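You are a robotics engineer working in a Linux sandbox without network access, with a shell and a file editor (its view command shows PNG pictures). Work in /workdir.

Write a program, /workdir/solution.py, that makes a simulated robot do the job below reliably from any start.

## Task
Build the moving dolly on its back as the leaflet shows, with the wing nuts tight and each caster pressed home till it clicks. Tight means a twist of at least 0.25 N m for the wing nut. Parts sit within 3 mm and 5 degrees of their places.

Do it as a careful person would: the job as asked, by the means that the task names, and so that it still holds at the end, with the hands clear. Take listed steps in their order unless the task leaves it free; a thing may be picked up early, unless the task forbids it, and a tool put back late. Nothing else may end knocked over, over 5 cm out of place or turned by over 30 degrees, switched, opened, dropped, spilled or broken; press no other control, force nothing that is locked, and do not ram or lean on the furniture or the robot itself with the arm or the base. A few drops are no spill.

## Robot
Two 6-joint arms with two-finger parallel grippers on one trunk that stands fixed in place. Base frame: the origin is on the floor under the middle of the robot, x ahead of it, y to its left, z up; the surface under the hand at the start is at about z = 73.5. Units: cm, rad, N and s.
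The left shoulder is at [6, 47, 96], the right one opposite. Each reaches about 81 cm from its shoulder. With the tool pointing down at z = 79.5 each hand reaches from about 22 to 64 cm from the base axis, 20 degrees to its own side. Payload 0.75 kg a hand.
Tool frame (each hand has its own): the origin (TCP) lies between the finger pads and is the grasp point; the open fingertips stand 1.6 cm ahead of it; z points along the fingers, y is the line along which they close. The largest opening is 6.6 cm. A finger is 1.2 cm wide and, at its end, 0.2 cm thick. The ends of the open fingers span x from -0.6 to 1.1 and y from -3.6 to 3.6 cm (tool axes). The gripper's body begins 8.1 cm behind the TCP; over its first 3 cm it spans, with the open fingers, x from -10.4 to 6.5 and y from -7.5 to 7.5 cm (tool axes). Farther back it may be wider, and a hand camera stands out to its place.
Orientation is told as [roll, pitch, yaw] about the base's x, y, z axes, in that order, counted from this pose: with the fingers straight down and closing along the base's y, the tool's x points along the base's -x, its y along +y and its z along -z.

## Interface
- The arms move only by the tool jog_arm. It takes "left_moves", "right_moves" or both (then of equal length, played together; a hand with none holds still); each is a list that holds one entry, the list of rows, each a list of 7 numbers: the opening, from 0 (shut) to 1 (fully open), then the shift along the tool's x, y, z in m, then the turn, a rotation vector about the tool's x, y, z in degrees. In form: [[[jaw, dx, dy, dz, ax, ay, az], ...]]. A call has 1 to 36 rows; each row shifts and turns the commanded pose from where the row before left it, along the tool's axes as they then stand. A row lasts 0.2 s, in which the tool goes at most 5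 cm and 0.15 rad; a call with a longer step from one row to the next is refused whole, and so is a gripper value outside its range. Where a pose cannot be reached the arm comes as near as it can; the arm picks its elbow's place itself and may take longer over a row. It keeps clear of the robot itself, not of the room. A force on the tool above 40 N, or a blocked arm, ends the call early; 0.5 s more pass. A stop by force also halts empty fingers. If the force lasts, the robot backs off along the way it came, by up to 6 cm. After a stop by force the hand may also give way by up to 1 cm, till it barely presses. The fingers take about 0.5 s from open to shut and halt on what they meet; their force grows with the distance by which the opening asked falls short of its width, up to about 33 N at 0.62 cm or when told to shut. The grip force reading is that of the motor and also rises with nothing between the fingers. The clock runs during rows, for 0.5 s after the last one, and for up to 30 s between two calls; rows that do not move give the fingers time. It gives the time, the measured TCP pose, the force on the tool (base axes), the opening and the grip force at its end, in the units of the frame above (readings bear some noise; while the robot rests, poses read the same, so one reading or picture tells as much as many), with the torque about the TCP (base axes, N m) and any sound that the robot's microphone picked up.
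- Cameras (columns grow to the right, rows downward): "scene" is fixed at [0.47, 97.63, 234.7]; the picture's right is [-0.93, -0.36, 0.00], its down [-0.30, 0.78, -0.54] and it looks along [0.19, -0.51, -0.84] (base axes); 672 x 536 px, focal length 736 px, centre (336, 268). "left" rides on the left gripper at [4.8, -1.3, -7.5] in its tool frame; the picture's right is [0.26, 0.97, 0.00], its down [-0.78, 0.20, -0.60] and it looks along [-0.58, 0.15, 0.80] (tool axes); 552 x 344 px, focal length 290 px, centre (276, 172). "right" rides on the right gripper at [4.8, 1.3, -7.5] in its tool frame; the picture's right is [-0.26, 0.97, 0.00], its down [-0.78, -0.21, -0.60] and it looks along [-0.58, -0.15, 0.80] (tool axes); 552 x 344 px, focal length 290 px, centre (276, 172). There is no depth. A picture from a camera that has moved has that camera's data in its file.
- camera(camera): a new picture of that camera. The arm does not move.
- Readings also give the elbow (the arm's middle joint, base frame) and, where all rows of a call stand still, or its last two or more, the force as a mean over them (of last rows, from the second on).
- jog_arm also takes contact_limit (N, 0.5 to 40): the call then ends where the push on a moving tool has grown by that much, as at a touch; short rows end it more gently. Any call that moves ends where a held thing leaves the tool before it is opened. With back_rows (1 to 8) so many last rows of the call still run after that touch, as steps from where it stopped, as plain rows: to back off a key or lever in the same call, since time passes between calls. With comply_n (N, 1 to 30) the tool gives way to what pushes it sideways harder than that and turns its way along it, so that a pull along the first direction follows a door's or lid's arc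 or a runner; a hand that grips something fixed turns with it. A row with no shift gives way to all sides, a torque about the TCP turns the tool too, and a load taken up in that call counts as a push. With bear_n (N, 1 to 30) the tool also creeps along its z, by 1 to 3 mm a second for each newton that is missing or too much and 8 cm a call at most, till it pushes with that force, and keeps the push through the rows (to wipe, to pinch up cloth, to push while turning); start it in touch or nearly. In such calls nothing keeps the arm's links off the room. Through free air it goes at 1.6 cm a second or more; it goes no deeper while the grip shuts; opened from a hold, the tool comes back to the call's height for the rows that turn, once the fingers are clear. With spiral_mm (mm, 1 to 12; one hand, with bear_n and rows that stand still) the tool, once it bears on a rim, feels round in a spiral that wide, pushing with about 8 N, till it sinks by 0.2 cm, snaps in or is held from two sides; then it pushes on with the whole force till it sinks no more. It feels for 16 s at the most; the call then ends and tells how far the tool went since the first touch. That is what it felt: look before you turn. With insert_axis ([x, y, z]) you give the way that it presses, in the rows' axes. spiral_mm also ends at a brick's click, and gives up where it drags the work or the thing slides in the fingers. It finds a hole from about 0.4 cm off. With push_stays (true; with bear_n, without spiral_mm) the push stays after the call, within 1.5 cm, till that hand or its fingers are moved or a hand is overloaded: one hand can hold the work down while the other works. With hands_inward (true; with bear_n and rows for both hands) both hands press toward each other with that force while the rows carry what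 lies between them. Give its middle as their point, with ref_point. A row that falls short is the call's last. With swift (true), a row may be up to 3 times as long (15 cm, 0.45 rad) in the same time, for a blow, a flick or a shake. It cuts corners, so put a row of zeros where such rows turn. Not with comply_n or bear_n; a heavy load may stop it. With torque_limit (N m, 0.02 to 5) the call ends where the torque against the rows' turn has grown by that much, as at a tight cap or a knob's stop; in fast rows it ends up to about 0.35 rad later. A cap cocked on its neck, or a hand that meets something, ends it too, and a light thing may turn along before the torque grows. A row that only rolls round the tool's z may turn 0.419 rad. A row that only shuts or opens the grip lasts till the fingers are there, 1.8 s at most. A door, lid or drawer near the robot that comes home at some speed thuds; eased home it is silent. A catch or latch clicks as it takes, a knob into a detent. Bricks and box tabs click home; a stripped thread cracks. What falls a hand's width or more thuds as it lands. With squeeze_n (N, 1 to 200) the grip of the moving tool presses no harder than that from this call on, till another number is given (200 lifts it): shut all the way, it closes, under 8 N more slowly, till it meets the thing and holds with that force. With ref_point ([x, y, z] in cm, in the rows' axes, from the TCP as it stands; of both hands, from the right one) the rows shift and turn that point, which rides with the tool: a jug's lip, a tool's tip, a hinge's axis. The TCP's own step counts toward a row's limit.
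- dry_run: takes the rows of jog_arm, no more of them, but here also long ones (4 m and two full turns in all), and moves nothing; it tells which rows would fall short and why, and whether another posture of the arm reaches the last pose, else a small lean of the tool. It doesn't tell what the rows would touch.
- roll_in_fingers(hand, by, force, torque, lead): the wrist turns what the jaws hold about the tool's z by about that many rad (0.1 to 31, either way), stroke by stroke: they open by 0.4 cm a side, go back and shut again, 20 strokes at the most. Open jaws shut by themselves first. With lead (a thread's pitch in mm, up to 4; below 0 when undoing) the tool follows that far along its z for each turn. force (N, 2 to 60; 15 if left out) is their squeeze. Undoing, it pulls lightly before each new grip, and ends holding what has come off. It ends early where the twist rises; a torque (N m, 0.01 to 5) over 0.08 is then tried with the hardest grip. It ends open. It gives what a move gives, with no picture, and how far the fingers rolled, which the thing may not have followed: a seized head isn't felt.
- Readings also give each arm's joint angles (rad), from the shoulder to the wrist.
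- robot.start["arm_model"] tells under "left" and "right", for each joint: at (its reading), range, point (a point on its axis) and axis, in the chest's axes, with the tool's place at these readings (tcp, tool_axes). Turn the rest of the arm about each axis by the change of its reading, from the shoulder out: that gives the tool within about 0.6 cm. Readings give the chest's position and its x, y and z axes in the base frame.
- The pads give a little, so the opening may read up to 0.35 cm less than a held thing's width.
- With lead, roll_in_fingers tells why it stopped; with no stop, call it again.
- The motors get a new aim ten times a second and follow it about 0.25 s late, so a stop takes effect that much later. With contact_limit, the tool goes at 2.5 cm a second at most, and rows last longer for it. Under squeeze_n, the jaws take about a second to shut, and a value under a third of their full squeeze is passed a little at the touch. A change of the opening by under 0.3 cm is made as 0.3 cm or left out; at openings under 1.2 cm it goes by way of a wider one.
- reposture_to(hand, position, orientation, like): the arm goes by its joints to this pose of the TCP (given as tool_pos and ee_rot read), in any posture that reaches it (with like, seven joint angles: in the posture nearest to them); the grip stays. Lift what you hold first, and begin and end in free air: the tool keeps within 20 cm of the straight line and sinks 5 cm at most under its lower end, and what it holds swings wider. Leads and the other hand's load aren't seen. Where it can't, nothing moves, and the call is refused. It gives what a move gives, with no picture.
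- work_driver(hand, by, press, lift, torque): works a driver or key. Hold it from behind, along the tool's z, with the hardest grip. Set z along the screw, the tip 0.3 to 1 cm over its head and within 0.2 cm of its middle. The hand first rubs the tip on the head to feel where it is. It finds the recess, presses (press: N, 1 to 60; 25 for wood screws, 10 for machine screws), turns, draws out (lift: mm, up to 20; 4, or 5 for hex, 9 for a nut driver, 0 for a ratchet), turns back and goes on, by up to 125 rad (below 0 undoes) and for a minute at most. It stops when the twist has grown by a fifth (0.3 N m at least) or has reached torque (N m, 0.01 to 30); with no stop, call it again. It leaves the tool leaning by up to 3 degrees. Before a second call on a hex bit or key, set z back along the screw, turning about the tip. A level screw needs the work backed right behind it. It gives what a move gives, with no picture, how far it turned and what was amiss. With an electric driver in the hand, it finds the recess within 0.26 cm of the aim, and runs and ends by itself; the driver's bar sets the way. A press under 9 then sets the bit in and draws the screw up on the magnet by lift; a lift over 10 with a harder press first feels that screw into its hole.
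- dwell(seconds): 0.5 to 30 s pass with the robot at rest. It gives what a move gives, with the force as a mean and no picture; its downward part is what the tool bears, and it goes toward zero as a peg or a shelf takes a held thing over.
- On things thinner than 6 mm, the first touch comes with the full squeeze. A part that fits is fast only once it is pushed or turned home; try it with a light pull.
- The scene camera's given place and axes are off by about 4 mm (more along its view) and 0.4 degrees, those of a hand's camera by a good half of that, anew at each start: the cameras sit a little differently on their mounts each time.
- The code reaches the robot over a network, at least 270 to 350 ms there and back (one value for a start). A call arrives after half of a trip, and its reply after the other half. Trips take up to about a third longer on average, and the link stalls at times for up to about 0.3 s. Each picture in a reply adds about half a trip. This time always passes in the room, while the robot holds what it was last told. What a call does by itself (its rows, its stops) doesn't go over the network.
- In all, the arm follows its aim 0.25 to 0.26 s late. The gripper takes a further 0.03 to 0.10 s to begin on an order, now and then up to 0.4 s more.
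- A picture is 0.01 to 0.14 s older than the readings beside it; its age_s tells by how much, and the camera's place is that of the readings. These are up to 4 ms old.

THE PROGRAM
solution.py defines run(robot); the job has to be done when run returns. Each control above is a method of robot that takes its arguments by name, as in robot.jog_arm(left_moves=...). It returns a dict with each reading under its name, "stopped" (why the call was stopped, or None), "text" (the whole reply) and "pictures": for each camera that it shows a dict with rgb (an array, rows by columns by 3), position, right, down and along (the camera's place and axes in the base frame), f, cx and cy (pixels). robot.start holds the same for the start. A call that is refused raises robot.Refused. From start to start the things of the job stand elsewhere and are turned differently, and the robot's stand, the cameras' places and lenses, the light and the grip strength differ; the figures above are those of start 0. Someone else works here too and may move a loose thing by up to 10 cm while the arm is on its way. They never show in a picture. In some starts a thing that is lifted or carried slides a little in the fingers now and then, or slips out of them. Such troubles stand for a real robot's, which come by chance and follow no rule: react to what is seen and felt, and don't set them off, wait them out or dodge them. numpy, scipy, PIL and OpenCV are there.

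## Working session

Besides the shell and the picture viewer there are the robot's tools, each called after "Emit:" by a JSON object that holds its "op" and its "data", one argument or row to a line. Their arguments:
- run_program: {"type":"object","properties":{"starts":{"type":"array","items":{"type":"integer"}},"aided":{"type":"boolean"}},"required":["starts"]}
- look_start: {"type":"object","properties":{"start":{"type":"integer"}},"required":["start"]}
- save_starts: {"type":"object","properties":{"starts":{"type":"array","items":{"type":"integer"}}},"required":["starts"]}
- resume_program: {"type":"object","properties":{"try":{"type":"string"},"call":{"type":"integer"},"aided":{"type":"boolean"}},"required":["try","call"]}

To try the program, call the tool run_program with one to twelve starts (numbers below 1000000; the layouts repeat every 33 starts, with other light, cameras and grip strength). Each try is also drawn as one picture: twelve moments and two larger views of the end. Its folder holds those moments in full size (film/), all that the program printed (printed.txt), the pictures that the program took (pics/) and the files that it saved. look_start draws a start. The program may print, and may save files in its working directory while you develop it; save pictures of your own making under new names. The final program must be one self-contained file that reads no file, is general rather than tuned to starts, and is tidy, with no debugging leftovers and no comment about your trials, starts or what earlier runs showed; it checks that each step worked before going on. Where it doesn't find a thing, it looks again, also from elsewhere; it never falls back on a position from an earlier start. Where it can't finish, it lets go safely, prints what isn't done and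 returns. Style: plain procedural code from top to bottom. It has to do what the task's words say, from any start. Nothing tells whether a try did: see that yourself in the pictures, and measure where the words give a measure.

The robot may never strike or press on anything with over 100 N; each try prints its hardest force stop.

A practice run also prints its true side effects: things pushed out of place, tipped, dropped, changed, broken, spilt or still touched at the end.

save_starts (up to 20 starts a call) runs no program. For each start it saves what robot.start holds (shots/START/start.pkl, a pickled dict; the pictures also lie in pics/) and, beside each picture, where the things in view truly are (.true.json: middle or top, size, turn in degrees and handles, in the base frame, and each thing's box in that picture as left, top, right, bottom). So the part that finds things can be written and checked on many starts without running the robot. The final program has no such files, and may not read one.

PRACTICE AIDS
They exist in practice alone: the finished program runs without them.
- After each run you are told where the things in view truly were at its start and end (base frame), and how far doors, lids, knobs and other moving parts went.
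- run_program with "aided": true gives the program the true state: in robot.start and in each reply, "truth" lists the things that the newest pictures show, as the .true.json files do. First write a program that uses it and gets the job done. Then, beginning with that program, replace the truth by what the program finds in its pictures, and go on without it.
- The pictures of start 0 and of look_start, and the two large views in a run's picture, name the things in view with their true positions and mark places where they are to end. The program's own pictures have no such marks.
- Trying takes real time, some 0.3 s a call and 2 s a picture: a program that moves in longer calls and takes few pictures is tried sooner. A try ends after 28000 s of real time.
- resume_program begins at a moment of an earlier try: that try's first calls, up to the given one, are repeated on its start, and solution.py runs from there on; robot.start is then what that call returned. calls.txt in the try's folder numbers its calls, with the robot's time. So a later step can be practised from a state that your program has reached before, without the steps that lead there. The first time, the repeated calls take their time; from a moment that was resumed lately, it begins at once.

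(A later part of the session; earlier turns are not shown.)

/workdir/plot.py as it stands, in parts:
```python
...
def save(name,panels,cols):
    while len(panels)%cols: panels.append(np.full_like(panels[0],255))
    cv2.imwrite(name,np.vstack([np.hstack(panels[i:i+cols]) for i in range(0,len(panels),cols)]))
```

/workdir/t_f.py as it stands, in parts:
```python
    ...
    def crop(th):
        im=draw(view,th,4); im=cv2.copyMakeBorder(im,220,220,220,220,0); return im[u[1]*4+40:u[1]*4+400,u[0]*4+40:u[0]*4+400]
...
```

Emit:
{"op": "run_program", "data": {
  "starts": [200,203,205,207,208,211,214,216,218,221,224,227],
  "aided": false
}}

```text
start 200: the program ran to its end; ended at 1781 s after 852 calls; force stops 0; side effects: none; picture: runs/036_start200/film.png
truly, at the start (base frame, cm): dolly deck middle [43.2, -0.1, 76.1], turned -90.0 degrees; dolly spine middle [21.7, -9.6, 74.3], turned -90.0 degrees; dolly rail middle [36.6, 23.7, 75.7], turned -88.0 degrees; dolly rail middle [49.2, 42.4, 75.7], turned -109.0 degrees; bumper ring middle [24.3, -34.5, 74.2], turned -107.0 degrees; bumper ring middle [38.1, -33.4, 74.2], turned -97.0 degrees; bumper ring middle [51.2, -34.3, 74.2], turned 86.0 degrees; bumper ring middle [65.3, -26.0, 74.2], turned 87.0 degrees; wing nut middle [32.1, -23.5, 74.7], turned 37.0 degrees; stem caster middle [24.6, -50.1, 75.1], turned -13.0 degrees; wing nut middle [39.5, -24.0, 74.7], turned -96.0 degrees; stem caster middle [52.6, -50.5, 75.2], turned -169.0 degrees; wing nut middle [46.0, -24.5, 74.7], turned -89.0 degrees; stem caster middle [67.9, -35.7, 75.1], turned -158.0 degrees; wing nut middle [57.4, -27.1, 74.7], turned 41.0 degrees; stem caster middle [40.5, -53.2, 75.1], turned 94.0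 degrees
truly, at the end (base frame, cm): dolly deck middle [43.2, 0.0, 76.1], turned -90.0 degrees; dolly spine middle [43.1, 0.0, 76.1], turned 90.0 degrees; dolly rail middle [43.2, 16.6, 77.5], turned -90.0 degrees; dolly rail middle [43.1, -16.6, 77.5], turned 89.0 degrees; bumper ring middle [53.6, 16.6, 78.8], turned -63.0 degrees; bumper ring middle [32.9, -16.5, 78.8], turned -88.0 degrees; bumper ring middle [53.4, -16.8, 78.8], turned -101.0 degrees; bumper ring middle [32.9, 16.7, 78.8], turned 41.0 degrees; wing nut middle [39.1, 16.6, 79.3], turned -170.0 degrees; stem caster middle [52.5, -17.2, 81.4], turned -151.0 degrees; wing nut middle [38.9, -16.6, 79.3], turned -82.0 degrees; stem caster middle [33.4, 15.8, 81.4], turned -59.0 degrees; wing nut middle [47.3, -16.6, 79.3], turned -90.0 degrees; stem caster middle [32.3, -17.3, 81.4], turned -121.0 degrees; wing nut middle [47.5, 16.6, 79.3], turned 50.0 degrees; stem caster middle [52.8, 17.3, 81.4], turned 134.0 degrees
The dolly is built.

start 203: the program ran to its end; ended at 1834 s after 872 calls; force stops 0; side effects: none; picture: runs/036_start203/film.png
truly, at the start (base frame, cm): dolly deck middle [43.9, 2.6, 76.1], turned -89.0 degrees; dolly spine middle [23.5, 4.0, 74.3], turned -86.0 degrees; dolly rail middle [41.5, 29.9, 75.7], turned -88.0 degrees; dolly rail middle [34.2, 41.7, 75.7], turned -70.0 degrees; bumper ring middle [24.5, -23.0, 74.2], turned 26.0 degrees; bumper ring middle [56.5, -48.6, 74.2], turned 48.0 degrees; bumper ring middle [34.4, -28.9, 74.2], turned 158.0 degrees; wing nut middle [53.0, -27.9, 74.7], turned 122.0 degrees; stem caster middle [25.6, -48.6, 75.1], turned 30.0 degrees; wing nut middle [40.8, -21.6, 74.7], turned -101.0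 degrees; stem caster middle [42.4, -50.1, 75.1], turned 91.0 degrees; wing nut middle [47.1, -22.5, 74.7], turned -113.0 degrees; stem caster middle [45.6, -43.2, 75.1], turned 64.0 degrees; wing nut middle [42.9, -31.2, 74.7], turned 6.0 degrees; stem caster middle [63.2, -36.1, 75.1], turned -38.0 degrees; caster stand middle [42.5, -38.0, 75.2], turned -90.0 degrees
truly, at the end (base frame, cm): dolly deck middle [43.6, 2.8, 76.1], turned -88.0 degrees; dolly spine middle [43.5, 2.8, 76.1], turned 92.0 degrees; dolly rail middle [42.9, 19.5, 77.5], turned -88.0 degrees; dolly rail middle [44.2, -13.7, 77.5], turned -88.0 degrees; bumper ring middle [53.2, 19.9, 78.8], turned 43.0 degrees; bumper ring middle [54.6, -13.3, 78.8], turned -19.0 degrees; bumper ring middle [33.8, -14.1, 78.8], turned 125.0 degrees; bumper ring middle [32.6, 19.1, 78.8], turned -90.0 degrees; wing nut middle [48.3, -13.6, 79.3], turned -90.0 degrees; stem caster middle [53.5, -13.4, 81.4], turned -178.0 degrees; wing nut middle [47.2, 19.6, 79.3], turned 29.0 degrees; stem caster middle [52.7, 20.7, 81.4], turned 123.0 degrees; wing nut middle [39.9, -13.9, 79.3], turned -52.0 degrees; stem caster middle [33.0, -14.3, 81.4], turned -163.0 degrees; wing nut middle [38.8, 19.3, 79.3], turned 11.0 degrees; stem caster middle [31.6, 19.1, 81.4], turned -177.0 degrees
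The dolly is built.

start 205: the program ran to its end; ended at 2351 s after 1000 calls; force stops 0; side effects: none; picture: runs/036_start205/film.png
truly, at the start (base frame, cm): dolly deck middle [39.8, 0.9, 76.1], turned -92.0 degrees; dolly rail middle [37.0, 25.0, 75.7], turned -90.0 degrees; dolly rail middle [44.6, 44.7, 75.7], turned -126.0 degrees; bumper ring middle [26.4, -25.4, 74.2], turned -100.0 degrees; bumper ring middle [27.5, -34.0, 74.2], turned -78.0 degrees; bumper ring middle [49.3, -33.4, 74.2], turned 107.0 degrees; bumper ring middle [70.8, -30.2, 74.2], turned 96.0 degrees; wing nut middle [41.2, -24.2, 74.7], turned -84.0 degrees; stem caster middle [40.4, -49.8, 75.1], turned 98.0 degrees; wing nut middle [59.0, -37.4, 74.7], turned -86.0 degrees; stem caster middle [29.1, -55.4, 75.1], turned -11.0 degrees; wing nut middle [63.0, -21.4, 74.7], turned 170.0 degrees; stem caster middle [42.5, -41.4, 78.6], turned 90.0 degrees; wing nut middle [46.7, -25.4, 74.7], turned -66.0 degrees; stem caster middle [47.7, -51.0, 75.2], turned -96.0 degrees; caster stand middle [38.8, -42.4, 75.2], turned -90.0 degrees
truly, at the end (base frame, cm): dolly deck middle [39.8, 0.9, 76.1], turned -92.0 degrees; dolly spine middle [39.7, 0.9, 76.1], turned 88.0 degrees; dolly rail middle [40.4, 17.4, 77.5], turned -92.0 degrees; dolly rail middle [39.1, -15.7, 77.5], turned 89.0 degrees; bumper ring middle [28.8, -15.4, 78.8], turned -131.0 degrees; bumper ring middle [50.8, 17.0, 78.8], turned -172.0 degrees; bumper ring middle [49.4, -15.9, 78.8], turned 76.0 degrees; bumper ring middle [30.1, 17.8, 78.8], turned 131.0 degrees; wing nut middle [44.6, 17.3, 79.3], turned -163.0 degrees; stem caster middle [50.1, 17.8, 81.4], turned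 134.0 degrees; wing nut middle [34.9, -15.6, 79.3], turned -86.0 degrees; stem caster middle [28.1, -16.2, 81.4], turned -136.0 degrees; wing nut middle [36.2, 17.6, 79.3], turned -163.0 degrees; stem caster middle [48.7, -16.7, 81.4], turned -137.0 degrees; wing nut middle [43.3, -15.9, 79.3], turned 84.0 degrees; stem caster middle [30.8, 17.1, 81.4], turned -46.0 degrees
The dolly is built.

start 207: the program ran to its end; ended at 1907 s after 935 calls; force stops 0; side effects: none; picture: runs/036_start207/film.png
truly, at the start (base frame, cm): dolly deck middle [42.4, 6.1, 76.1], turned -85.0 degrees; dolly spine middle [22.6, -0.1, 74.3], turned -93.0 degrees; dolly rail middle [35.5, 32.3, 75.7], turned -99.0 degrees; dolly rail middle [55.5, 44.6, 75.7], turned -110.0 degrees; bumper ring middle [52.5, -46.2, 74.2], turned 160.0 degrees; bumper ring middle [42.7, -47.4, 74.2], turned -89.0 degrees; bumper ring middle [41.9, -29.3, 74.2], turned -22.0 degrees; bumper ring middle [51.4, -29.7, 74.2], turned 10.0 degrees; wing nut middle [31.0, -21.8, 74.7], turned -99.0 degrees; stem caster middle [31.4, -37.0, 78.6], turned 90.0 degrees; wing nut middle [39.4, -18.5, 74.7], turned -21.0 degrees; stem caster middle [66.4, -38.6, 75.1], turned 170.0 degrees; wing nut middle [24.1, -30.1, 74.7], turned 179.0 degrees; stem caster middle [31.3, -49.3, 75.1], turned 72.0 degrees; wing nut middle [59.3, -18.9, 74.7], turned -60.0 degrees; stem caster middle [62.5, -27.8, 75.1], turned -65.0 degrees
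truly, at the end (base frame, cm): dolly deck middle [42.4, 6.1, 76.1], turned -85.0 degrees; dolly spine middle [42.4, 6.0, 76.1], turned 95.0 degrees; dolly rail middle [41.1, 22.5, 77.5], turned 95.0 degrees; dolly rail middle [44.0, -10.5, 77.5], turned -85.0 degrees; bumper ring middle [33.7, -11.5, 78.8], turned 128.0 degrees; bumper ring middle [30.7, 21.7, 78.8], turned 167.0 degrees; bumper ring middle [51.2, 23.5, 78.8], turned 88.0 degrees; bumper ring middle [54.1, -9.5, 78.8], turned 134.0 degrees; wing nut middle [39.7, -10.8, 79.3], turned -88.0 degrees; stem caster middle [54.0, -10.5, 81.4], turned -102.0 degrees; wing nut middle [48.1, -10.1, 79.3], turned 120.0 degrees; stem caster middle [31.6, 21.0, 81.4], turned -39.0 degrees; wing nut middle [45.1, 23.0, 79.3], turned 178.0 degrees; stem caster middle [32.9, -12.0, 81.4], turned -145.0 degrees; wing nut middle [36.8, 22.2, 79.3], turned 37.0 degrees; stem caster middle [50.5, 24.1, 81.4], turned 141.0 degrees
The dolly is built.

start 208: the program ran to its end; ended at 1731 s after 835 calls; force stops 0; side effects: none; picture: runs/036_start208/film.png
truly, at the start (base frame, cm): dolly deck middle [42.5, 3.1, 76.1], turned -87.0 degrees; dolly spine middle [22.8, 3.7, 74.3], turned -94.0 degrees; dolly rail middle [36.7, 48.5, 75.7], turned 106.0 degrees; dolly rail middle [51.3, 34.4, 75.7], turned -100.0 degrees; bumper ring middle [54.7, -48.6, 74.2], turned 141.0 degrees; bumper ring middle [24.8, -27.6, 74.2], turned 119.0 degrees; bumper ring middle [52.4, -28.2, 74.2], turned -137.0 degrees; bumper ring middle [73.8, -31.9, 74.2], turned -101.0 degrees; wing nut middle [37.6, -20.7, 74.7], turned -67.0 degrees; stem caster middle [28.2, -37.9, 78.5], turned -57.0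 degrees; wing nut middle [25.0, -18.3, 74.7], turned -168.0 degrees; stem caster middle [37.0, -27.0, 75.1], turned 95.0 degrees; wing nut middle [60.9, -28.2, 74.7], turned 158.0 degrees; stem caster middle [27.8, -46.6, 75.1], turned -83.0 degrees; wing nut middle [38.0, -49.4, 74.7], turned -7.0 degrees; stem caster middle [53.6, -37.0, 78.6], turned 90.0 degrees
truly, at the end (base frame, cm): dolly deck middle [42.3, 3.1, 76.1], turned -87.0 degrees; dolly spine middle [42.4, 3.2, 76.1], turned -87.0 degrees; dolly rail middle [41.5, 19.8, 77.5], turned -87.0 degrees; dolly rail middle [43.2, -13.4, 77.5], turned -87.0 degrees; bumper ring middle [53.5, -13.0, 78.8], turned -68.0 degrees; bumper ring middle [51.8, 20.3, 78.8], turned -77.0 degrees; bumper ring middle [32.9, -13.8, 78.8], turned -71.0 degrees; bumper ring middle [31.2, 19.3, 78.8], turned 143.0 degrees; wing nut middle [47.3, -13.3, 79.3], turned -99.0 degrees; stem caster middle [32.7, -14.8, 81.4], turned -102.0 degrees; wing nut middle [45.7, 19.9, 79.3], turned 3.0 degrees; stem caster middle [30.2, 19.2, 81.4], turned -176.0 degrees; wing nut middle [37.4, 19.5, 79.3], turned -3.0 degrees; stem caster middle [52.8, 20.1, 81.4], turned -10.0 degrees; wing nut middle [38.9, -13.7, 79.3], turned 87.0 degrees; stem caster middle [52.8, -13.6, 81.4], turned -132.0 degrees
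The dolly is built.

start 211: the program ran to its end; ended at 2000 s after 986 calls; force stops 0; side effects: none; picture: runs/036_start211/film.png
truly, at the start (base frame, cm): dolly deck middle [43.1, 2.6, 76.1], turned -98.0 degrees; dolly spine middle [22.8, 2.3, 74.3], turned -91.0 degrees; dolly rail middle [33.6, 29.3, 75.7], turned -82.0 degrees; dolly rail middle [56.2, 41.0, 75.7], turned 97.0 degrees; bumper ring middle [23.4, -25.4, 74.2], turned 168.0 degrees; bumper ring middle [38.7, -30.2, 74.2], turned -102.0 degrees; bumper ring middle [46.6, -30.4, 74.2], turned -87.0 degrees; bumper ring middle [55.1, -26.6, 74.2], turned -62.0 degrees; wing nut middle [36.2, -22.0, 74.7], turned 8.0 degrees; stem caster middle [27.2, -46.5, 75.1], turned 13.0 degrees; wing nut middle [45.9, -22.4, 74.7], turned -175.0 degrees; stem caster middle [39.1, -42.7, 78.6], turned 56.0 degrees; wing nut middle [71.1, -25.6, 74.7], turned 170.0 degrees; stem caster middle [46.3, -47.2, 75.2], turned 50.0 degrees; wing nut middle [68.1, -36.0, 74.7], turned 174.0 degrees; stem caster middle [56.5, -50.3, 75.2], turned 156.0 degrees
truly, at the end (base frame, cm): dolly deck middle [43.0, 2.6, 76.1], turned -98.0 degrees; dolly spine middle [43.0, 2.5, 76.1], turned -98.0 degrees; dolly rail middle [45.5, 19.0, 77.5], turned -99.0 degrees; dolly rail middle [40.6, -13.9, 77.5], turned 82.0 degrees; bumper ring middle [35.3, 20.5, 78.8], turned 45.0 degrees; bumper ring middle [55.6, 17.5, 78.8], turned -57.0 degrees; bumper ring middle [30.4, -12.3, 78.8], turned -86.0 degrees; bumper ring middle [50.8, -15.2, 78.8], turned -26.0 degrees; wing nut middle [36.4, -13.2, 79.3], turned 106.0 degrees; stem caster middle [29.8, -13.1, 81.4], turned -129.0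 degrees; wing nut middle [44.7, -14.4, 79.3], turned -88.0 degrees; stem caster middle [50.0, -16.0, 81.4], turned -143.0 degrees; wing nut middle [41.3, 19.6, 79.3], turned 21.0 degrees; stem caster middle [34.7, 21.4, 81.4], turned 127.0 degrees; wing nut middle [49.6, 18.4, 79.3], turned -169.0 degrees; stem caster middle [55.8, 16.4, 81.4], turned -82.0 degrees
The dolly is built.

start 214: the program ran to its end; ended at 1861 s after 868 calls; force stops 0; side effects: none; picture: runs/036_start214/film.png
truly, at the start (base frame, cm): dolly deck middle [44.8, 11.4, 76.1], turned -94.0 degrees; dolly spine middle [26.3, 14.2, 74.3], turned -92.0 degrees; dolly rail middle [36.8, 38.6, 75.7], turned -95.0 degrees; dolly rail middle [33.9, 48.9, 75.7], turned -81.0 degrees; bumper ring middle [27.4, -22.8, 74.2], turned 176.0 degrees; bumper ring middle [35.9, -23.9, 74.2], turned -89.0 degrees; bumper ring middle [56.3, -13.9, 74.2], turned -113.0 degrees; bumper ring middle [56.8, -22.4, 74.2], turned -104.0 degrees; wing nut middle [23.3, -16.4, 74.7], turned -18.0 degrees; stem caster middle [24.4, -38.9, 75.1], turned -15.0 degrees; wing nut middle [35.5, -15.9, 74.7], turned 167.0 degrees; stem caster middle [70.6, -28.9, 75.1], turned 53.0 degrees; wing nut middle [40.2, -45.4, 74.7], turned -64.0 degrees; wing nut middle [70.8, -15.1, 74.7], turned -46.0 degrees; stem caster middle [47.0, -15.8, 75.1], turned 144.0 degrees; caster stand middle [42.5, -33.0, 75.2], turned -90.0 degrees
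truly, at the end (base frame, cm): dolly deck middle [44.7, 11.5, 76.1], turned -94.0 degrees; dolly spine middle [44.6, 11.5, 76.1], turned -94.0 degrees; dolly rail middle [43.5, -5.1, 77.5], turned 86.0 degrees; dolly rail middle [45.8, 28.1, 77.5], turned -94.0 degrees; bumper ring middle [56.1, 27.4, 78.8], turned -75.0 degrees; bumper ring middle [33.3, -4.3, 78.8], turned -106.0 degrees; bumper ring middle [35.4, 28.9, 78.8], turned 126.0 degrees; bumper ring middle [53.8, -5.8, 78.8], turned -45.0 degrees; wing nut middle [50.0, 27.8, 79.3], turned -176.0 degrees; stem caster middle [55.4, 28.1, 81.4], turned 133.0 degrees; wing nut middle [47.7, -5.4, 79.3], turned -85.0 degrees; stem caster middle [34.7, 29.4, 81.4], turned 146.0 degrees; wing nut middle [39.3, -4.8, 79.3], turned 141.0 degrees; stem caster middle [52.8, -5.8, 81.4], turned 176.0 degrees; wing nut middle [41.6, 28.4, 79.3], turned 21.0 degrees; stem caster middle [32.5, -5.0, 81.4], turned -139.0 degrees
The dolly is built.

start 216: the program ran to its end; ended at 1813 s after 877 calls; force stops 0; side effects: none; picture: runs/036_start216/film.png
truly, at the start (base frame, cm): dolly deck middle [44.5, 5.8, 76.1], turned -92.0 degrees; dolly spine middle [23.2, 3.7, 74.3], turned -95.0 degrees; dolly rail middle [43.3, 31.8, 75.7], turned -90.0 degrees; dolly rail middle [53.9, 47.1, 75.7], turned 103.0 degrees; bumper ring middle [41.0, -20.3, 74.2], turned 1.0 degrees; bumper ring middle [36.5, -29.5, 74.2], turned -100.0 degrees; bumper ring middle [58.5, -47.7, 74.2], turned -67.0 degrees; bumper ring middle [55.0, -28.9, 74.2], turned -83.0 degrees; wing nut middle [47.7, -24.2, 74.7], turned 115.0 degrees; stem caster middle [26.7, -48.7, 75.1], turned -97.0 degrees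; wing nut middle [26.8, -19.5, 74.7], turned 107.0 degrees; stem caster middle [65.4, -38.2, 75.1], turned 81.0 degrees; wing nut middle [67.4, -24.3, 74.7], turned 96.0 degrees; stem caster middle [47.3, -34.1, 78.5], turned 3.0 degrees; wing nut middle [57.3, -21.6, 74.7], turned -67.0 degrees; stem caster middle [34.5, -48.8, 75.1], turned -46.0 degrees
truly, at the end (base frame, cm): dolly deck middle [44.5, 5.8, 76.1], turned -93.0 degrees; dolly spine middle [44.5, 5.8, 76.1], turned 87.0 degrees; dolly rail middle [45.4, 22.3, 77.5], turned -93.0 degrees; dolly rail middle [43.8, -10.8, 77.5], turned -93.0 degrees; bumper ring middle [54.0, -11.3, 78.8], turned -118.0 degrees; bumper ring middle [35.1, 22.9, 78.8], turned 97.0 degrees; bumper ring middle [33.4, -10.3, 78.8], turned 49.0 degrees; bumper ring middle [55.7, 21.7, 78.8], turned 99.0 degrees; wing nut middle [47.9, -11.0, 79.3], turned 94.0 degrees; stem caster middle [55.0, 22.5, 81.4], turned 132.0 degrees; wing nut middle [39.5, -10.6, 79.3], turned 126.0 degrees; stem caster middle [35.9, 22.2, 81.4], turned -32.0 degrees; wing nut middle [41.1, 22.5, 79.3], turned 49.0 degrees; stem caster middle [53.1, -11.2, 81.4], turned 176.0 degrees; wing nut middle [49.5, 22.1, 79.3], turned 20.0 degrees; stem caster middle [32.9, -11.1, 81.4], turned -125.0 degrees
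The dolly is built.

start 218: the program ran to its end; ended at 2116 s after 980 calls; force stops 0; side effects: none; picture: runs/036_start218/film.png
truly, at the start (base frame, cm): dolly deck middle [42.6, 0.7, 76.1], turned -84.0 degrees; dolly spine middle [21.7, 2.2, 74.3], turned -90.0 degrees; dolly rail middle [42.0, 25.0, 75.7], turned -90.0 degrees; dolly rail middle [42.0, 46.0, 75.7], turned -4.0 degrees; bumper ring middle [47.2, -55.1, 74.2], turned -43.0 degrees; bumper ring middle [27.5, -31.0, 74.2], turned 94.0 degrees; bumper ring middle [70.4, -27.8, 74.2], turned -86.0 degrees; bumper ring middle [56.7, -28.7, 74.2], turned -64.0 degrees; wing nut middle [44.9, -25.6, 74.7], turned 134.0 degrees; stem caster middle [25.7, -41.3, 75.2], turned 165.0 degrees; wing nut middle [23.5, -52.7, 74.7], turned -175.0 degrees; stem caster middle [27.0, -25.5, 75.6], turned -29.0 degrees; wing nut middle [65.5, -35.7, 74.7], turned 59.0 degrees; stem caster middle [64.6, -51.1, 75.1], turned -102.0 degrees; wing nut middle [37.6, -23.9, 74.7], turned -47.0 degrees; stem caster middle [53.6, -42.0, 78.6], turned 90.0 degrees
truly, at the end (base frame, cm): dolly deck middle [42.6, 0.8, 76.1], turned -84.0 degrees; dolly spine middle [42.6, 0.8, 76.1], turned -84.0 degrees; dolly rail middle [40.7, 17.3, 77.5], turned 96.0 degrees; dolly rail middle [44.4, -15.7, 77.5], turned 96.0 degrees; bumper ring middle [34.2, -16.7, 78.8], turned -16.0 degrees; bumper ring middle [51.1, 18.4, 78.8], turned 171.0 degrees; bumper ring middle [30.5, 16.3, 78.8], turned -166.0 degrees; bumper ring middle [54.7, -14.7, 78.8], turned 23.0 degrees; wing nut middle [48.5, -15.3, 79.3], turned 125.0 degrees; stem caster middle [50.2, 19.1, 81.4], turned 141.0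 degrees; wing nut middle [36.6, 16.8, 79.3], turned -1.0 degrees; stem caster middle [29.6, 15.8, 81.4], turned -157.0 degrees; wing nut middle [45.0, 17.7, 79.3], turned 17.0 degrees; stem caster middle [53.7, -14.3, 81.4], turned 157.0 degrees; wing nut middle [40.1, -16.2, 79.3], turned -91.0 degrees; stem caster middle [33.7, -17.7, 81.4], turned -115.0 degrees
The dolly is built.

start 221: the program ran to its end; ended at 2101 s after 1009 calls; force stops 0; side effects: none; picture: runs/036_start221/film.png
truly, at the start (base frame, cm): dolly deck middle [48.2, 0.0, 76.1], turned -84.0 degrees; dolly spine middle [26.6, 0.1, 74.3], turned -89.0 degrees; dolly rail middle [46.1, 25.9, 75.7], turned -90.0 degrees; dolly rail middle [57.3, 43.1, 75.7], turned -23.0 degrees; bumper ring middle [35.3, -35.3, 74.2], turned -82.0 degrees; bumper ring middle [46.3, -31.5, 74.2], turned -74.0 degrees; bumper ring middle [55.1, -27.5, 74.2], turned 4.0 degrees; bumper ring middle [68.4, -39.1, 74.2], turned -174.0 degrees; wing nut middle [29.5, -26.6, 74.7], turned -175.0 degrees; stem caster middle [56.5, -50.0, 75.1], turned 48.0 degrees; wing nut middle [47.8, -24.2, 74.7], turned -17.0 degrees; stem caster middle [58.4, -37.4, 75.1], turned -129.0 degrees; wing nut middle [29.3, -46.8, 74.7], turned 144.0 degrees; stem caster middle [41.3, -51.8, 75.1], turned 132.0 degrees; wing nut middle [64.5, -24.1, 74.7], turned -96.0 degrees; stem caster middle [73.2, -28.7, 75.1], turned 50.0 degrees
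truly, at the end (base frame, cm): dolly deck middle [48.2, 0.0, 76.1], turned -84.0 degrees; dolly spine middle [48.2, -0.1, 76.1], turned -84.0 degrees; dolly rail middle [46.5, 16.4, 77.5], turned 96.0 degrees; dolly rail middle [49.8, -16.6, 77.5], turned -84.0 degrees; bumper ring middle [56.8, 17.5, 78.8], turned 45.0 degrees; bumper ring middle [60.1, -15.6, 78.8], turned 24.0 degrees; bumper ring middle [39.4, -17.7, 78.8], turned 84.0 degrees; bumper ring middle [36.3, 15.3, 78.8], turned 107.0 degrees; wing nut middle [45.7, -17.0, 79.3], turned 110.0 degrees; stem caster middle [56.2, 18.4, 81.4], turned 126.0 degrees; wing nut middle [54.0, -16.1, 79.3], turned 77.0 degrees; stem caster middle [40.1, -16.8, 81.4], turned 51.0 degrees; wing nut middle [50.7, 16.9, 79.3], turned -166.0 degrees; stem caster middle [59.0, -15.7, 81.4], turned -174.0 degrees; wing nut middle [42.3, 16.1, 79.3], turned 13.0 degrees; stem caster middle [37.1, 14.7, 81.4], turned -38.0 degrees
The dolly is built.

start 224: the program ran to its end; ended at 2144 s after 1034 calls; force stops 2, the hardest at 40 N; side effects: none; picture: runs/036_start224/film.png
truly, at the start (base frame, cm): dolly deck middle [42.1, 4.4, 76.1], turned -90.0 degrees; dolly spine middle [24.1, 4.8, 74.3], turned -95.0 degrees; dolly rail middle [48.7, 33.0, 75.7], turned -97.0 degrees; dolly rail middle [37.7, 46.3, 75.7], turned -73.0 degrees; bumper ring middle [25.8, -29.2, 74.2], turned -106.0 degrees; bumper ring middle [37.7, -29.4, 74.2], turned -92.0 degrees; bumper ring middle [41.1, -20.0, 74.2], turned 73.0 degrees; bumper ring middle [54.3, -30.2, 74.2], turned -93.0 degrees; wing nut middle [33.2, -21.4, 74.7], turned -89.0 degrees; stem caster middle [27.0, -43.5, 75.1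], turned 47.0 degrees; wing nut middle [24.3, -19.2, 74.7], turned -6.0 degrees; stem caster middle [41.3, -49.1, 75.1], turned -49.0 degrees; wing nut middle [65.4, -28.0, 74.7], turned 54.0 degrees; stem caster middle [46.2, -37.0, 78.6], turned 90.0 degrees; wing nut middle [53.1, -20.4, 74.7], turned 1.0 degrees; stem caster middle [71.7, -35.7, 75.1], turned -77.0 degrees
truly, at the end (base frame, cm): dolly deck middle [42.0, 4.6, 76.1], turned -90.0 degrees; dolly spine middle [42.0, 4.6, 76.1], turned -90.0 degrees; dolly rail middle [41.9, -11.9, 77.5], turned 90.0 degrees; dolly rail middle [42.1, 21.2, 77.5], turned -91.0 degrees; bumper ring middle [31.7, 21.3, 78.8], turned -175.0 degrees; bumper ring middle [52.3, 21.1, 78.8], turned -23.0 degrees; bumper ring middle [31.6, -11.8, 78.8], turned 30.0 degrees; bumper ring middle [52.3, -11.9, 78.8], turned 62.0 degrees; wing nut middle [37.7, -11.9, 79.3], turned -80.0 degrees; stem caster middle [30.8, 21.2, 81.4], turned -171.0 degrees; wing nut middle [46.2, 21.2, 79.3], turned -170.0 degrees; stem caster middle [31.1, -12.7, 81.4], turned -121.0 degrees; wing nut middle [37.8, 21.3, 79.3], turned -168.0 degrees; stem caster middle [51.8, -12.8, 81.4], turned -119.0 degrees; wing nut middle [46.1, -12.0, 79.3], turned -85.0 degrees; stem caster middle [51.4, 21.4, 81.4], turned 165.0 degrees
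The dolly is built.

start 227: the program ran to its end; ended at 1941 s after 890 calls; force stops 0; side effects: none; picture: runs/036_start227/film.png
truly, at the start (base frame, cm): dolly deck middle [41.0, 4.1, 76.1], turned -90.0 degrees; dolly spine middle [24.3, 3.7, 74.3], turned -89.0 degrees; dolly rail middle [38.1, 27.8, 75.7], turned -91.0 degrees; dolly rail middle [48.6, 44.6, 75.7], turned 149.0 degrees; bumper ring middle [26.3, -21.9, 74.2], turned -77.0 degrees; bumper ring middle [38.1, -26.4, 74.2], turned -71.0 degrees; bumper ring middle [47.4, -27.7, 74.2], turned -8.0 degrees; bumper ring middle [64.5, -23.2, 74.2], turned -137.0 degrees; wing nut middle [47.2, -19.3, 74.7], turned -11.0 degrees; stem caster middle [27.2, -41.7, 75.2], turned -10.0 degrees; wing nut middle [40.0, -18.3, 74.7], turned -8.0 degrees; stem caster middle [47.9, -46.1, 75.1], turned 57.0 degrees; wing nut middle [60.6, -45.5, 74.7], turned -34.0 degrees; stem caster middle [37.0, -46.8, 75.1], turned -145.0 degrees; wing nut middle [57.2, -24.3, 74.7], turned -108.0 degrees; stem caster middle [69.3, -34.3, 75.1], turned 161.0 degrees
truly, at the end (base frame, cm): dolly deck middle [40.9, 4.0, 76.1], turned -90.0 degrees; dolly spine middle [41.0, 4.0, 76.1], turned -90.0 degrees; dolly rail middle [41.0, 20.5, 77.5], turned 90.0 degrees; dolly rail middle [40.9, -12.6, 77.5], turned -90.0 degrees; bumper ring middle [51.4, 20.4, 78.8], turned -96.0 degrees; bumper ring middle [30.7, -12.6, 78.8], turned -92.0 degrees; bumper ring middle [51.2, -12.7, 78.8], turned 130.0 degrees; bumper ring middle [30.8, 20.5, 78.8], turned -43.0 degrees; wing nut middle [45.2, 20.6, 79.3], turned -168.0 degrees; stem caster middle [30.2, -13.4, 81.4], turned -120.0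 degrees; wing nut middle [36.8, 20.6, 79.3], turned -171.0 degrees; stem caster middle [50.2, -12.6, 81.4], turned 179.0 degrees; wing nut middle [45.1, -12.6, 79.3], turned 101.0 degrees; stem caster middle [50.5, 21.0, 81.4], turned 149.0 degrees; wing nut middle [36.7, -12.6, 79.3], turned 94.0 degrees; stem caster middle [31.7, 20.3, 81.4], turned -14.0 degrees
The dolly is built.
```

```bash
cd /workdir && md5sum solution.py old/final_036.py && wc -l solution.py && ls runs | tail -30 && ls runs/036_start224 && head -30 runs/036_start224/calls.txt && cat runs/036_start224/printed.txt
```

```text
6e73aacb959c7a535b797620d6c7941a  solution.py
6e73aacb959c7a535b797620d6c7941a  old/final_036.py
2356 solution.py
033_start48
033_start49
033_start62
033_start63
033_start64
034_start102
034_start111
034_start114
034_start116
034_start118
034_start123
034_start50
034_start64
034_start67
034_start68
034_start70
034_start99
035_start123
036_start200
036_start203
036_start205
036_start207
036_start208
036_start211
036_start214
036_start216
036_start218
036_start221
036_start224
036_start227
calls.txt
film
film.png
pics
printed.txt
solution.py
1 5.2 s jog_arm
2 9.0 s jog_arm
3 9.3 s camera
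4 14.2 s jog_arm
5 14.8 s camera
6 19.7 s jog_arm
7 20.1 s camera
8 28.0 s jog_arm
9 28.4 s camera
10 31.4 s jog_arm
11 31.7 s camera
12 34.5 s jog_arm
13 34.9 s camera
14 37.5 s jog_arm
15 37.9 s camera
16 41.1 s jog_arm
17 41.5 s camera
18 46.3 s jog_arm
19 46.6 s camera
20 49.2 s jog_arm
21 49.5 s camera
22 55.1 s jog_arm
23 61.3 s jog_arm
24 61.7 s camera
25 66.0 s jog_arm
26 66.3 s camera
27 73.4 s jog_arm
28 73.7 s camera
29 77.2 s jog_arm
30 77.5 s camera
The dolly is built.
```

View /workdir/runs/036_start224/film.png

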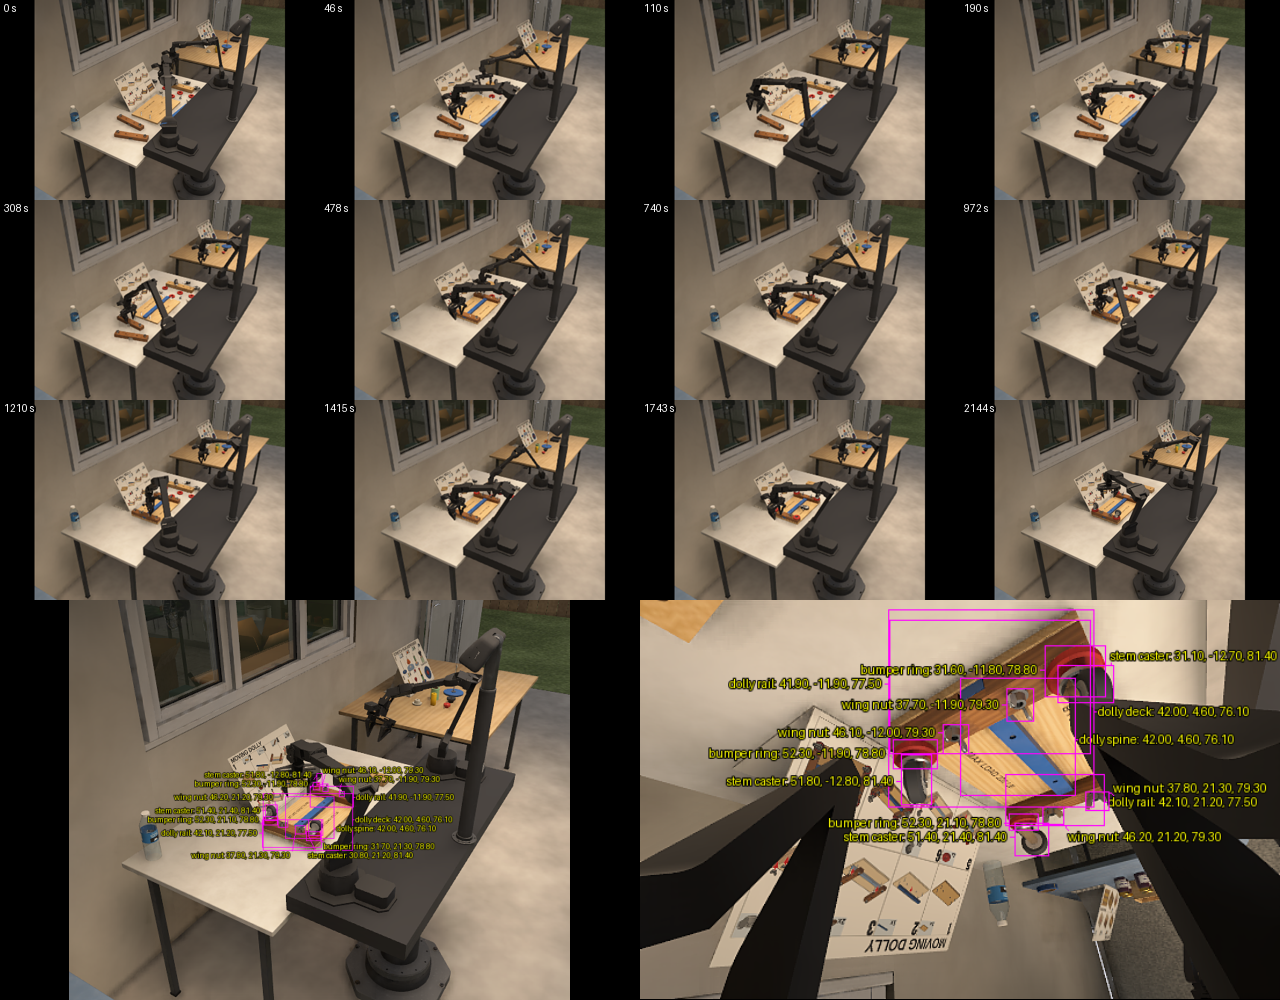

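```bash
cd /workdir && for d in runs/036_*; do echo $d $(wc -l < $d/calls.txt) $(awk '{print $4}' $d/calls.txt | sort | uniq -c | tr '\n' ' '); cat $d/printed.txt; done; ls runs/036_start224/film; ls runs/036_start224/pics | head; ls runs/036_start224/pics | wc -l; awk 'NF>4' runs/036_start224/calls.txt | head
```

```text
runs/036_start200 852 200 camera 652 jog_arm
The dolly is built.
runs/036_start203 872 204 camera 668 jog_arm
The dolly is built.
runs/036_start205 1000 256 camera 744 jog_arm
The dolly is built.
runs/036_start207 935 210 camera 725 jog_arm
The dolly is built.
runs/036_start208 835 191 camera 644 jog_arm
The dolly is built.
runs/036_start211 986 223 camera 763 jog_arm
The dolly is built.
runs/036_start214 868 193 camera 675 jog_arm
The dolly is built.
runs/036_start216 877 197 camera 680 jog_arm
The dolly is built.
runs/036_start218 980 230 camera 750 jog_arm
The dolly is built.
runs/036_start221 1009 229 camera 780 jog_arm
The dolly is built.
runs/036_start224 1034 233 camera 801 jog_arm
The dolly is built.
runs/036_start227 890 205 camera 685 jog_arm
The dolly is built.
00_0s.png
01_46s.png
02_110s.png
03_190s.png
04_308s.png
05_478s.png
06_740s.png
07_972s.png
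08_1210s.png
09_1415s.png
10_1743s.png
11_2144s.png
000_left.json
000_left.png
000_right.json
000_right.png
000_scene.json
000_scene.png
004_scene.json
004_scene.png
006_right.json
006_right.png
472
```

```bash
cd /workdir && python3 - <<'E'
from PIL import Image
import glob
ds=sorted(glob.glob('runs/036_start*'))
for k in range(2):
    M=Image.new('RGB',(1280*1,400*0+400*3))
    M=Image.new('RGB',(1280,1200))
    for i,d in enumerate(ds[k*6:k*6+6]):
        im=Image.open(d+'/film.png').convert('RGB')
        M.paste(im.crop((640,600,1280,1000)),((i%2)*640,(i//2)*400))
    M.save(f'/tmp/ends{k}.png')
print(ds)
E
grep -n "def \|print(" solution.py | head -220
```

```text
['runs/036_start200', 'runs/036_start203', 'runs/036_start205', 'runs/036_start207', 'runs/036_start208', 'runs/036_start211', 'runs/036_start214', 'runs/036_start216', 'runs/036_start218', 'runs/036_start221', 'runs/036_start224', 'runs/036_start227']
23:def unit(v):
27:def shift(x=0.0, y=0.0, z=0.0):
34:def spin(i, j, angle):
41:def rx(angle):
45:def ry(angle):
49:def rz(angle):
56:def frame(R, place):
62:def apply(T, points):
68:def motion(six):
73:def six_of(T):
77:def level_at(T):
82:def yaw_of(T):
86:def lean_of(T):
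90:def apart(A, B):
94:def line(A, B, step):
109:def chain(hand, q):
116:def forward(hand, q):
121:def inverse(hand, T):
134:def tool_at(hand, q, errors=None):
140:def joints_for(hand, T):
145:def in_range(q):
149:def tool_of(hand):
170:def solid(corners, stuff, points=NO_POINTS, ways=NO_POINTS, cone=None):
179:def loft(lower, upper, stuff, T=np.eye(4), gap=0.4):
189:def prism(corners, z0, z1, stuff, T=np.eye(4), gap=0.4):
193:def block(x0, x1, y0, y1, z0, z1, stuff, gap=0.5):
197:def turned(profile, stuff, T=np.eye(4), n=24):
209:def spot(x, y, z, radius, stuff=HOLE, n=16):
213:def deck_shape():
224:def spine_shape():
229:def rail_shape():
239:def nut_shape():
247:def ring_shape(n=24):
257:def caster_shape():
269:def stand_shape():
273:def finger_shape(side):
284:def leaflet_shape():
298:def new_thing(kind, T):
302:def fingers_at(tool, width):
306:def all_of(kind):
310:def without(things, *gone):
315:def others_than(*gone):
324:def square(R):
329:def view_of(picture):
336:def project(view, points):
341:def rays_of(view, pixels):
346:def aimed_at(rays, mid, size):
350:def cast(eye, rays, things):
372:def outline(thing, eye):
390:def edges(view, used, others, reach):
426:def ridges(score, offsets, near, width):
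436:def rough_step(found, A, moved, reach):
450:def fit(views, used, others, freedoms, reaches=(8, 4, 2.5)):
495:def hand_cloud():
512:def body_cloud(kind):
522:def cells_of(points):
527:def room_of(things, steep):
545:def platform_gap(points):
550:def gap_at(room, points):
562:def hand_points(tools, opening):
567:def hand_gap(room, hand, q, opening):
574:def room_for(*free, steep=3):
588:def take_reading(reply):
598:def held_by(hand):
602:def load_of(hand):
606:def slack_of(hand, q):
616:def felt_way(hand):
629:def order_for(hand, q, way):
634:def rest_for(hand, orders):
641:def send(hand, steps, opening=None, touching=False, **options):
669:def went_through(reply):
673:def steps_between(A, B, step=4.5):
680:def drive(hand, path, opening=None, **options):
691:def glide(hand, T, step=1.5, **options):
699:def shove(hand, by, step=0.4, **options):
705:def nudge(hand, T, point=(0, 0, 1), step=0.4, **options):
718:def settle(hand, T, point=(0, 0, 1), across=0.08, height=0.15, tries=4):
728:def pressing(hand):
733:def give_under(hand, force):
741:def stroke(hand, by, force=0):
747:def haul(hand, by, force=0):
759:def ease(hand):
765:def work_jaws(hand, opening, **options):
769:def roll(hand, angle, pace=0.4, **options):
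775:def joint_line(hand, qa, qb):
782:def raised(hand, q, z):
793:def path_gaps(room, hand, path, opening):
800:def routes(hand, qa, qb):
810:def travel(hand, T, opening=None):
828:def park(hand):
833:def take_turn(hand):
844:def told_mount(hand):
850:def find_mount(hand, picture):
858:def robot_in_view(camera, tool=None):
872:def look(camera):
881:def assembly():
885:def move_assembly(T):
891:def flat_at(x, y, yaw):
895:def level_assembly():
900:def solve_errors(sights):
906:    def misfit(x):
922:def sight_of(view, deck, rough):
935:def viewpoint(target, distance, heading, tilt, roll=0.0):
940:def calibrate(hand, sights):
969:def resting(kind, up):
975:def rolled_over(kind, *degrees):
1002:def stencil_of(kind, rest):
1021:def on_table(points):
1025:def foreseen(view, things):
1035:def grown(mask, pixels):
1039:def paints_of(view, bare):
1053:def stencil_scores(view, clues, stencil, poses):
1062:def lay_stencil(view, clues, kind, tops, seeds):
1079:def guesses(kind, pose):
1093:def matches(thing):
1097:def fit_loose(view, thing, slack, turn=None, tilt=None, polish=(3, 2.5)):
1108:def merit(thing):
1112:def swivels(kind, turns):
1118:def fit_anew(view, thing, slack):
1129:def swung(view, caster):
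1139:def sunk(T, kind, tops):
1145:def tumbled(view, kind, pose, shows, tops):
1166:def propped(view, thing, pose):
1184:def end_in_view(view, thing, clues):
1191:def discover(view, kinds):
1239:def loose(kind=None):
1243:def forget(thing):
1248:def in_picture(view, points, margin):
1253:def share_in_view(view, thing, others):
1259:def levelled(thing):
1269:def take_in(view):
1285:def patch(x0, x1, y0, y1):
1291:def lookouts(hand, points):
1308:def survey(hand, points, enough=lambda: False):
1322:def all_found():
1326:def survey_table(enough=lambda: False):
1331:def place_leaflet(views):
1335:    def fitted(T):
1349:def find_deck():
1379:def depth_in(kind, points):
1383:def grasps_of(kind):
1420:def strain(q):
1426:def pose_costs(room, hand, tools, openings, least=0.1):
1444:def rolled(roll):
1449:def kept_roll(kind, roll):
1454:def grasp_costs(room, kind, poses, roll=0.0):
1461:def seat_at(kind, seat):
1470:def seat_costs(room, kind, seat, roll=0.0):
1479:def spare_places(room, kind, rests=None, crowded=()):
1501:def place_costs(room, kind, places):
1506:def by_places(room, kind, straight, rests=None):
1517:def pick_costs(things, whim, gone=()):
1525:def cheapest(things, picks, places, via, straight=np.inf):
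1536:def best_move(things, seat, whim):
1546:def righting_move(things, whim):
1558:def gap_between(a, b):
1562:def clearing_move(things, whim):
1577:def seats_of(kind):
1589:def refit(thing, view, slack):
1597:def refit_grip(hand, view, slack=1.0):
1616:def fit_assembly(view, deck, slack):
1626:def match_of(trials):
1631:def refit_assembly(view, slack=0.3, least=0):
1650:def stand_back(hand, point, distance=18, elsewhere=False):
1662:def find_assembly(hand):
1679:def holds(hand):
1699:def over_deck(thing):
1703:def resists_pull(hand):
1717:def take(move):
1752:def is_caught(hand):
1758:def lift(hand):
1769:def let_go(hand):
1776:def set_down(hand, place=None):
1805:def lower_here(hand):
1818:def is_fixed(thing):
1822:def fingertip_costs(thing, points, ways, hands=tuple(SIDE)):
1830:def set_fingertips(thing, point, by=(0, 0, 0), hands=tuple(SIDE)):
1849:def slide(thing, point, by, force=0, hands=tuple(SIDE)):
1862:def push_deck(distance):
1871:def draw_deck(hand, distance):
1879:def drag(thing, point, by, force):
1889:def free_spine(spine):
1891:    def gap():
1900:def free_part(thing):
1936:def off_seat(thing, seat):
1940:def astray(thing, seat):
1948:def over_seat(thing, seat, height):
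1953:def askew(thing):
1958:def line_up(hand, seat):
1991:def feel_round(hand):
1996:def wiggle(hand):
2005:def lower_in(hand, seat):
2031:def press_till_click(hand):
2039:def sight_part(hand, thing, seat, released):
2050:def inspect(hand, thing, seat, fast):
2076:def wrist_roll(hand):
2080:def start_nut(hand, seat):
2094:def sight_nut(hand, nut, seat):
2106:def centre_on(hand, seat):
2116:def tighten(hand):
2125:def screw_down(hand, nut, seat):
2154:def hand_for(y):
2158:def search(kind):
2160:    def found():
2171:def put_in(hand, seat):
2191:def put_in_caught(hand, seat):
2204:def make_fast(hand, seat):
2222:def press_wheel(caster):
2233:def bring_studs_in_reach():
2242:def next_move(things, seat, mishaps):
2249:def mount(kind, seat):
2286:def wake(robot):
2296:def get_ready():
2307:def build():
2318:def clear_away():
2326:def look_over():
2334:def report():
2338:    print('Not done: ' + '; '.join(undone + STATE['doubts']) if undone or STATE['doubts'] else 'The dolly is built.')
2341:def carry_out(stage):
2350:def run(robot):
```

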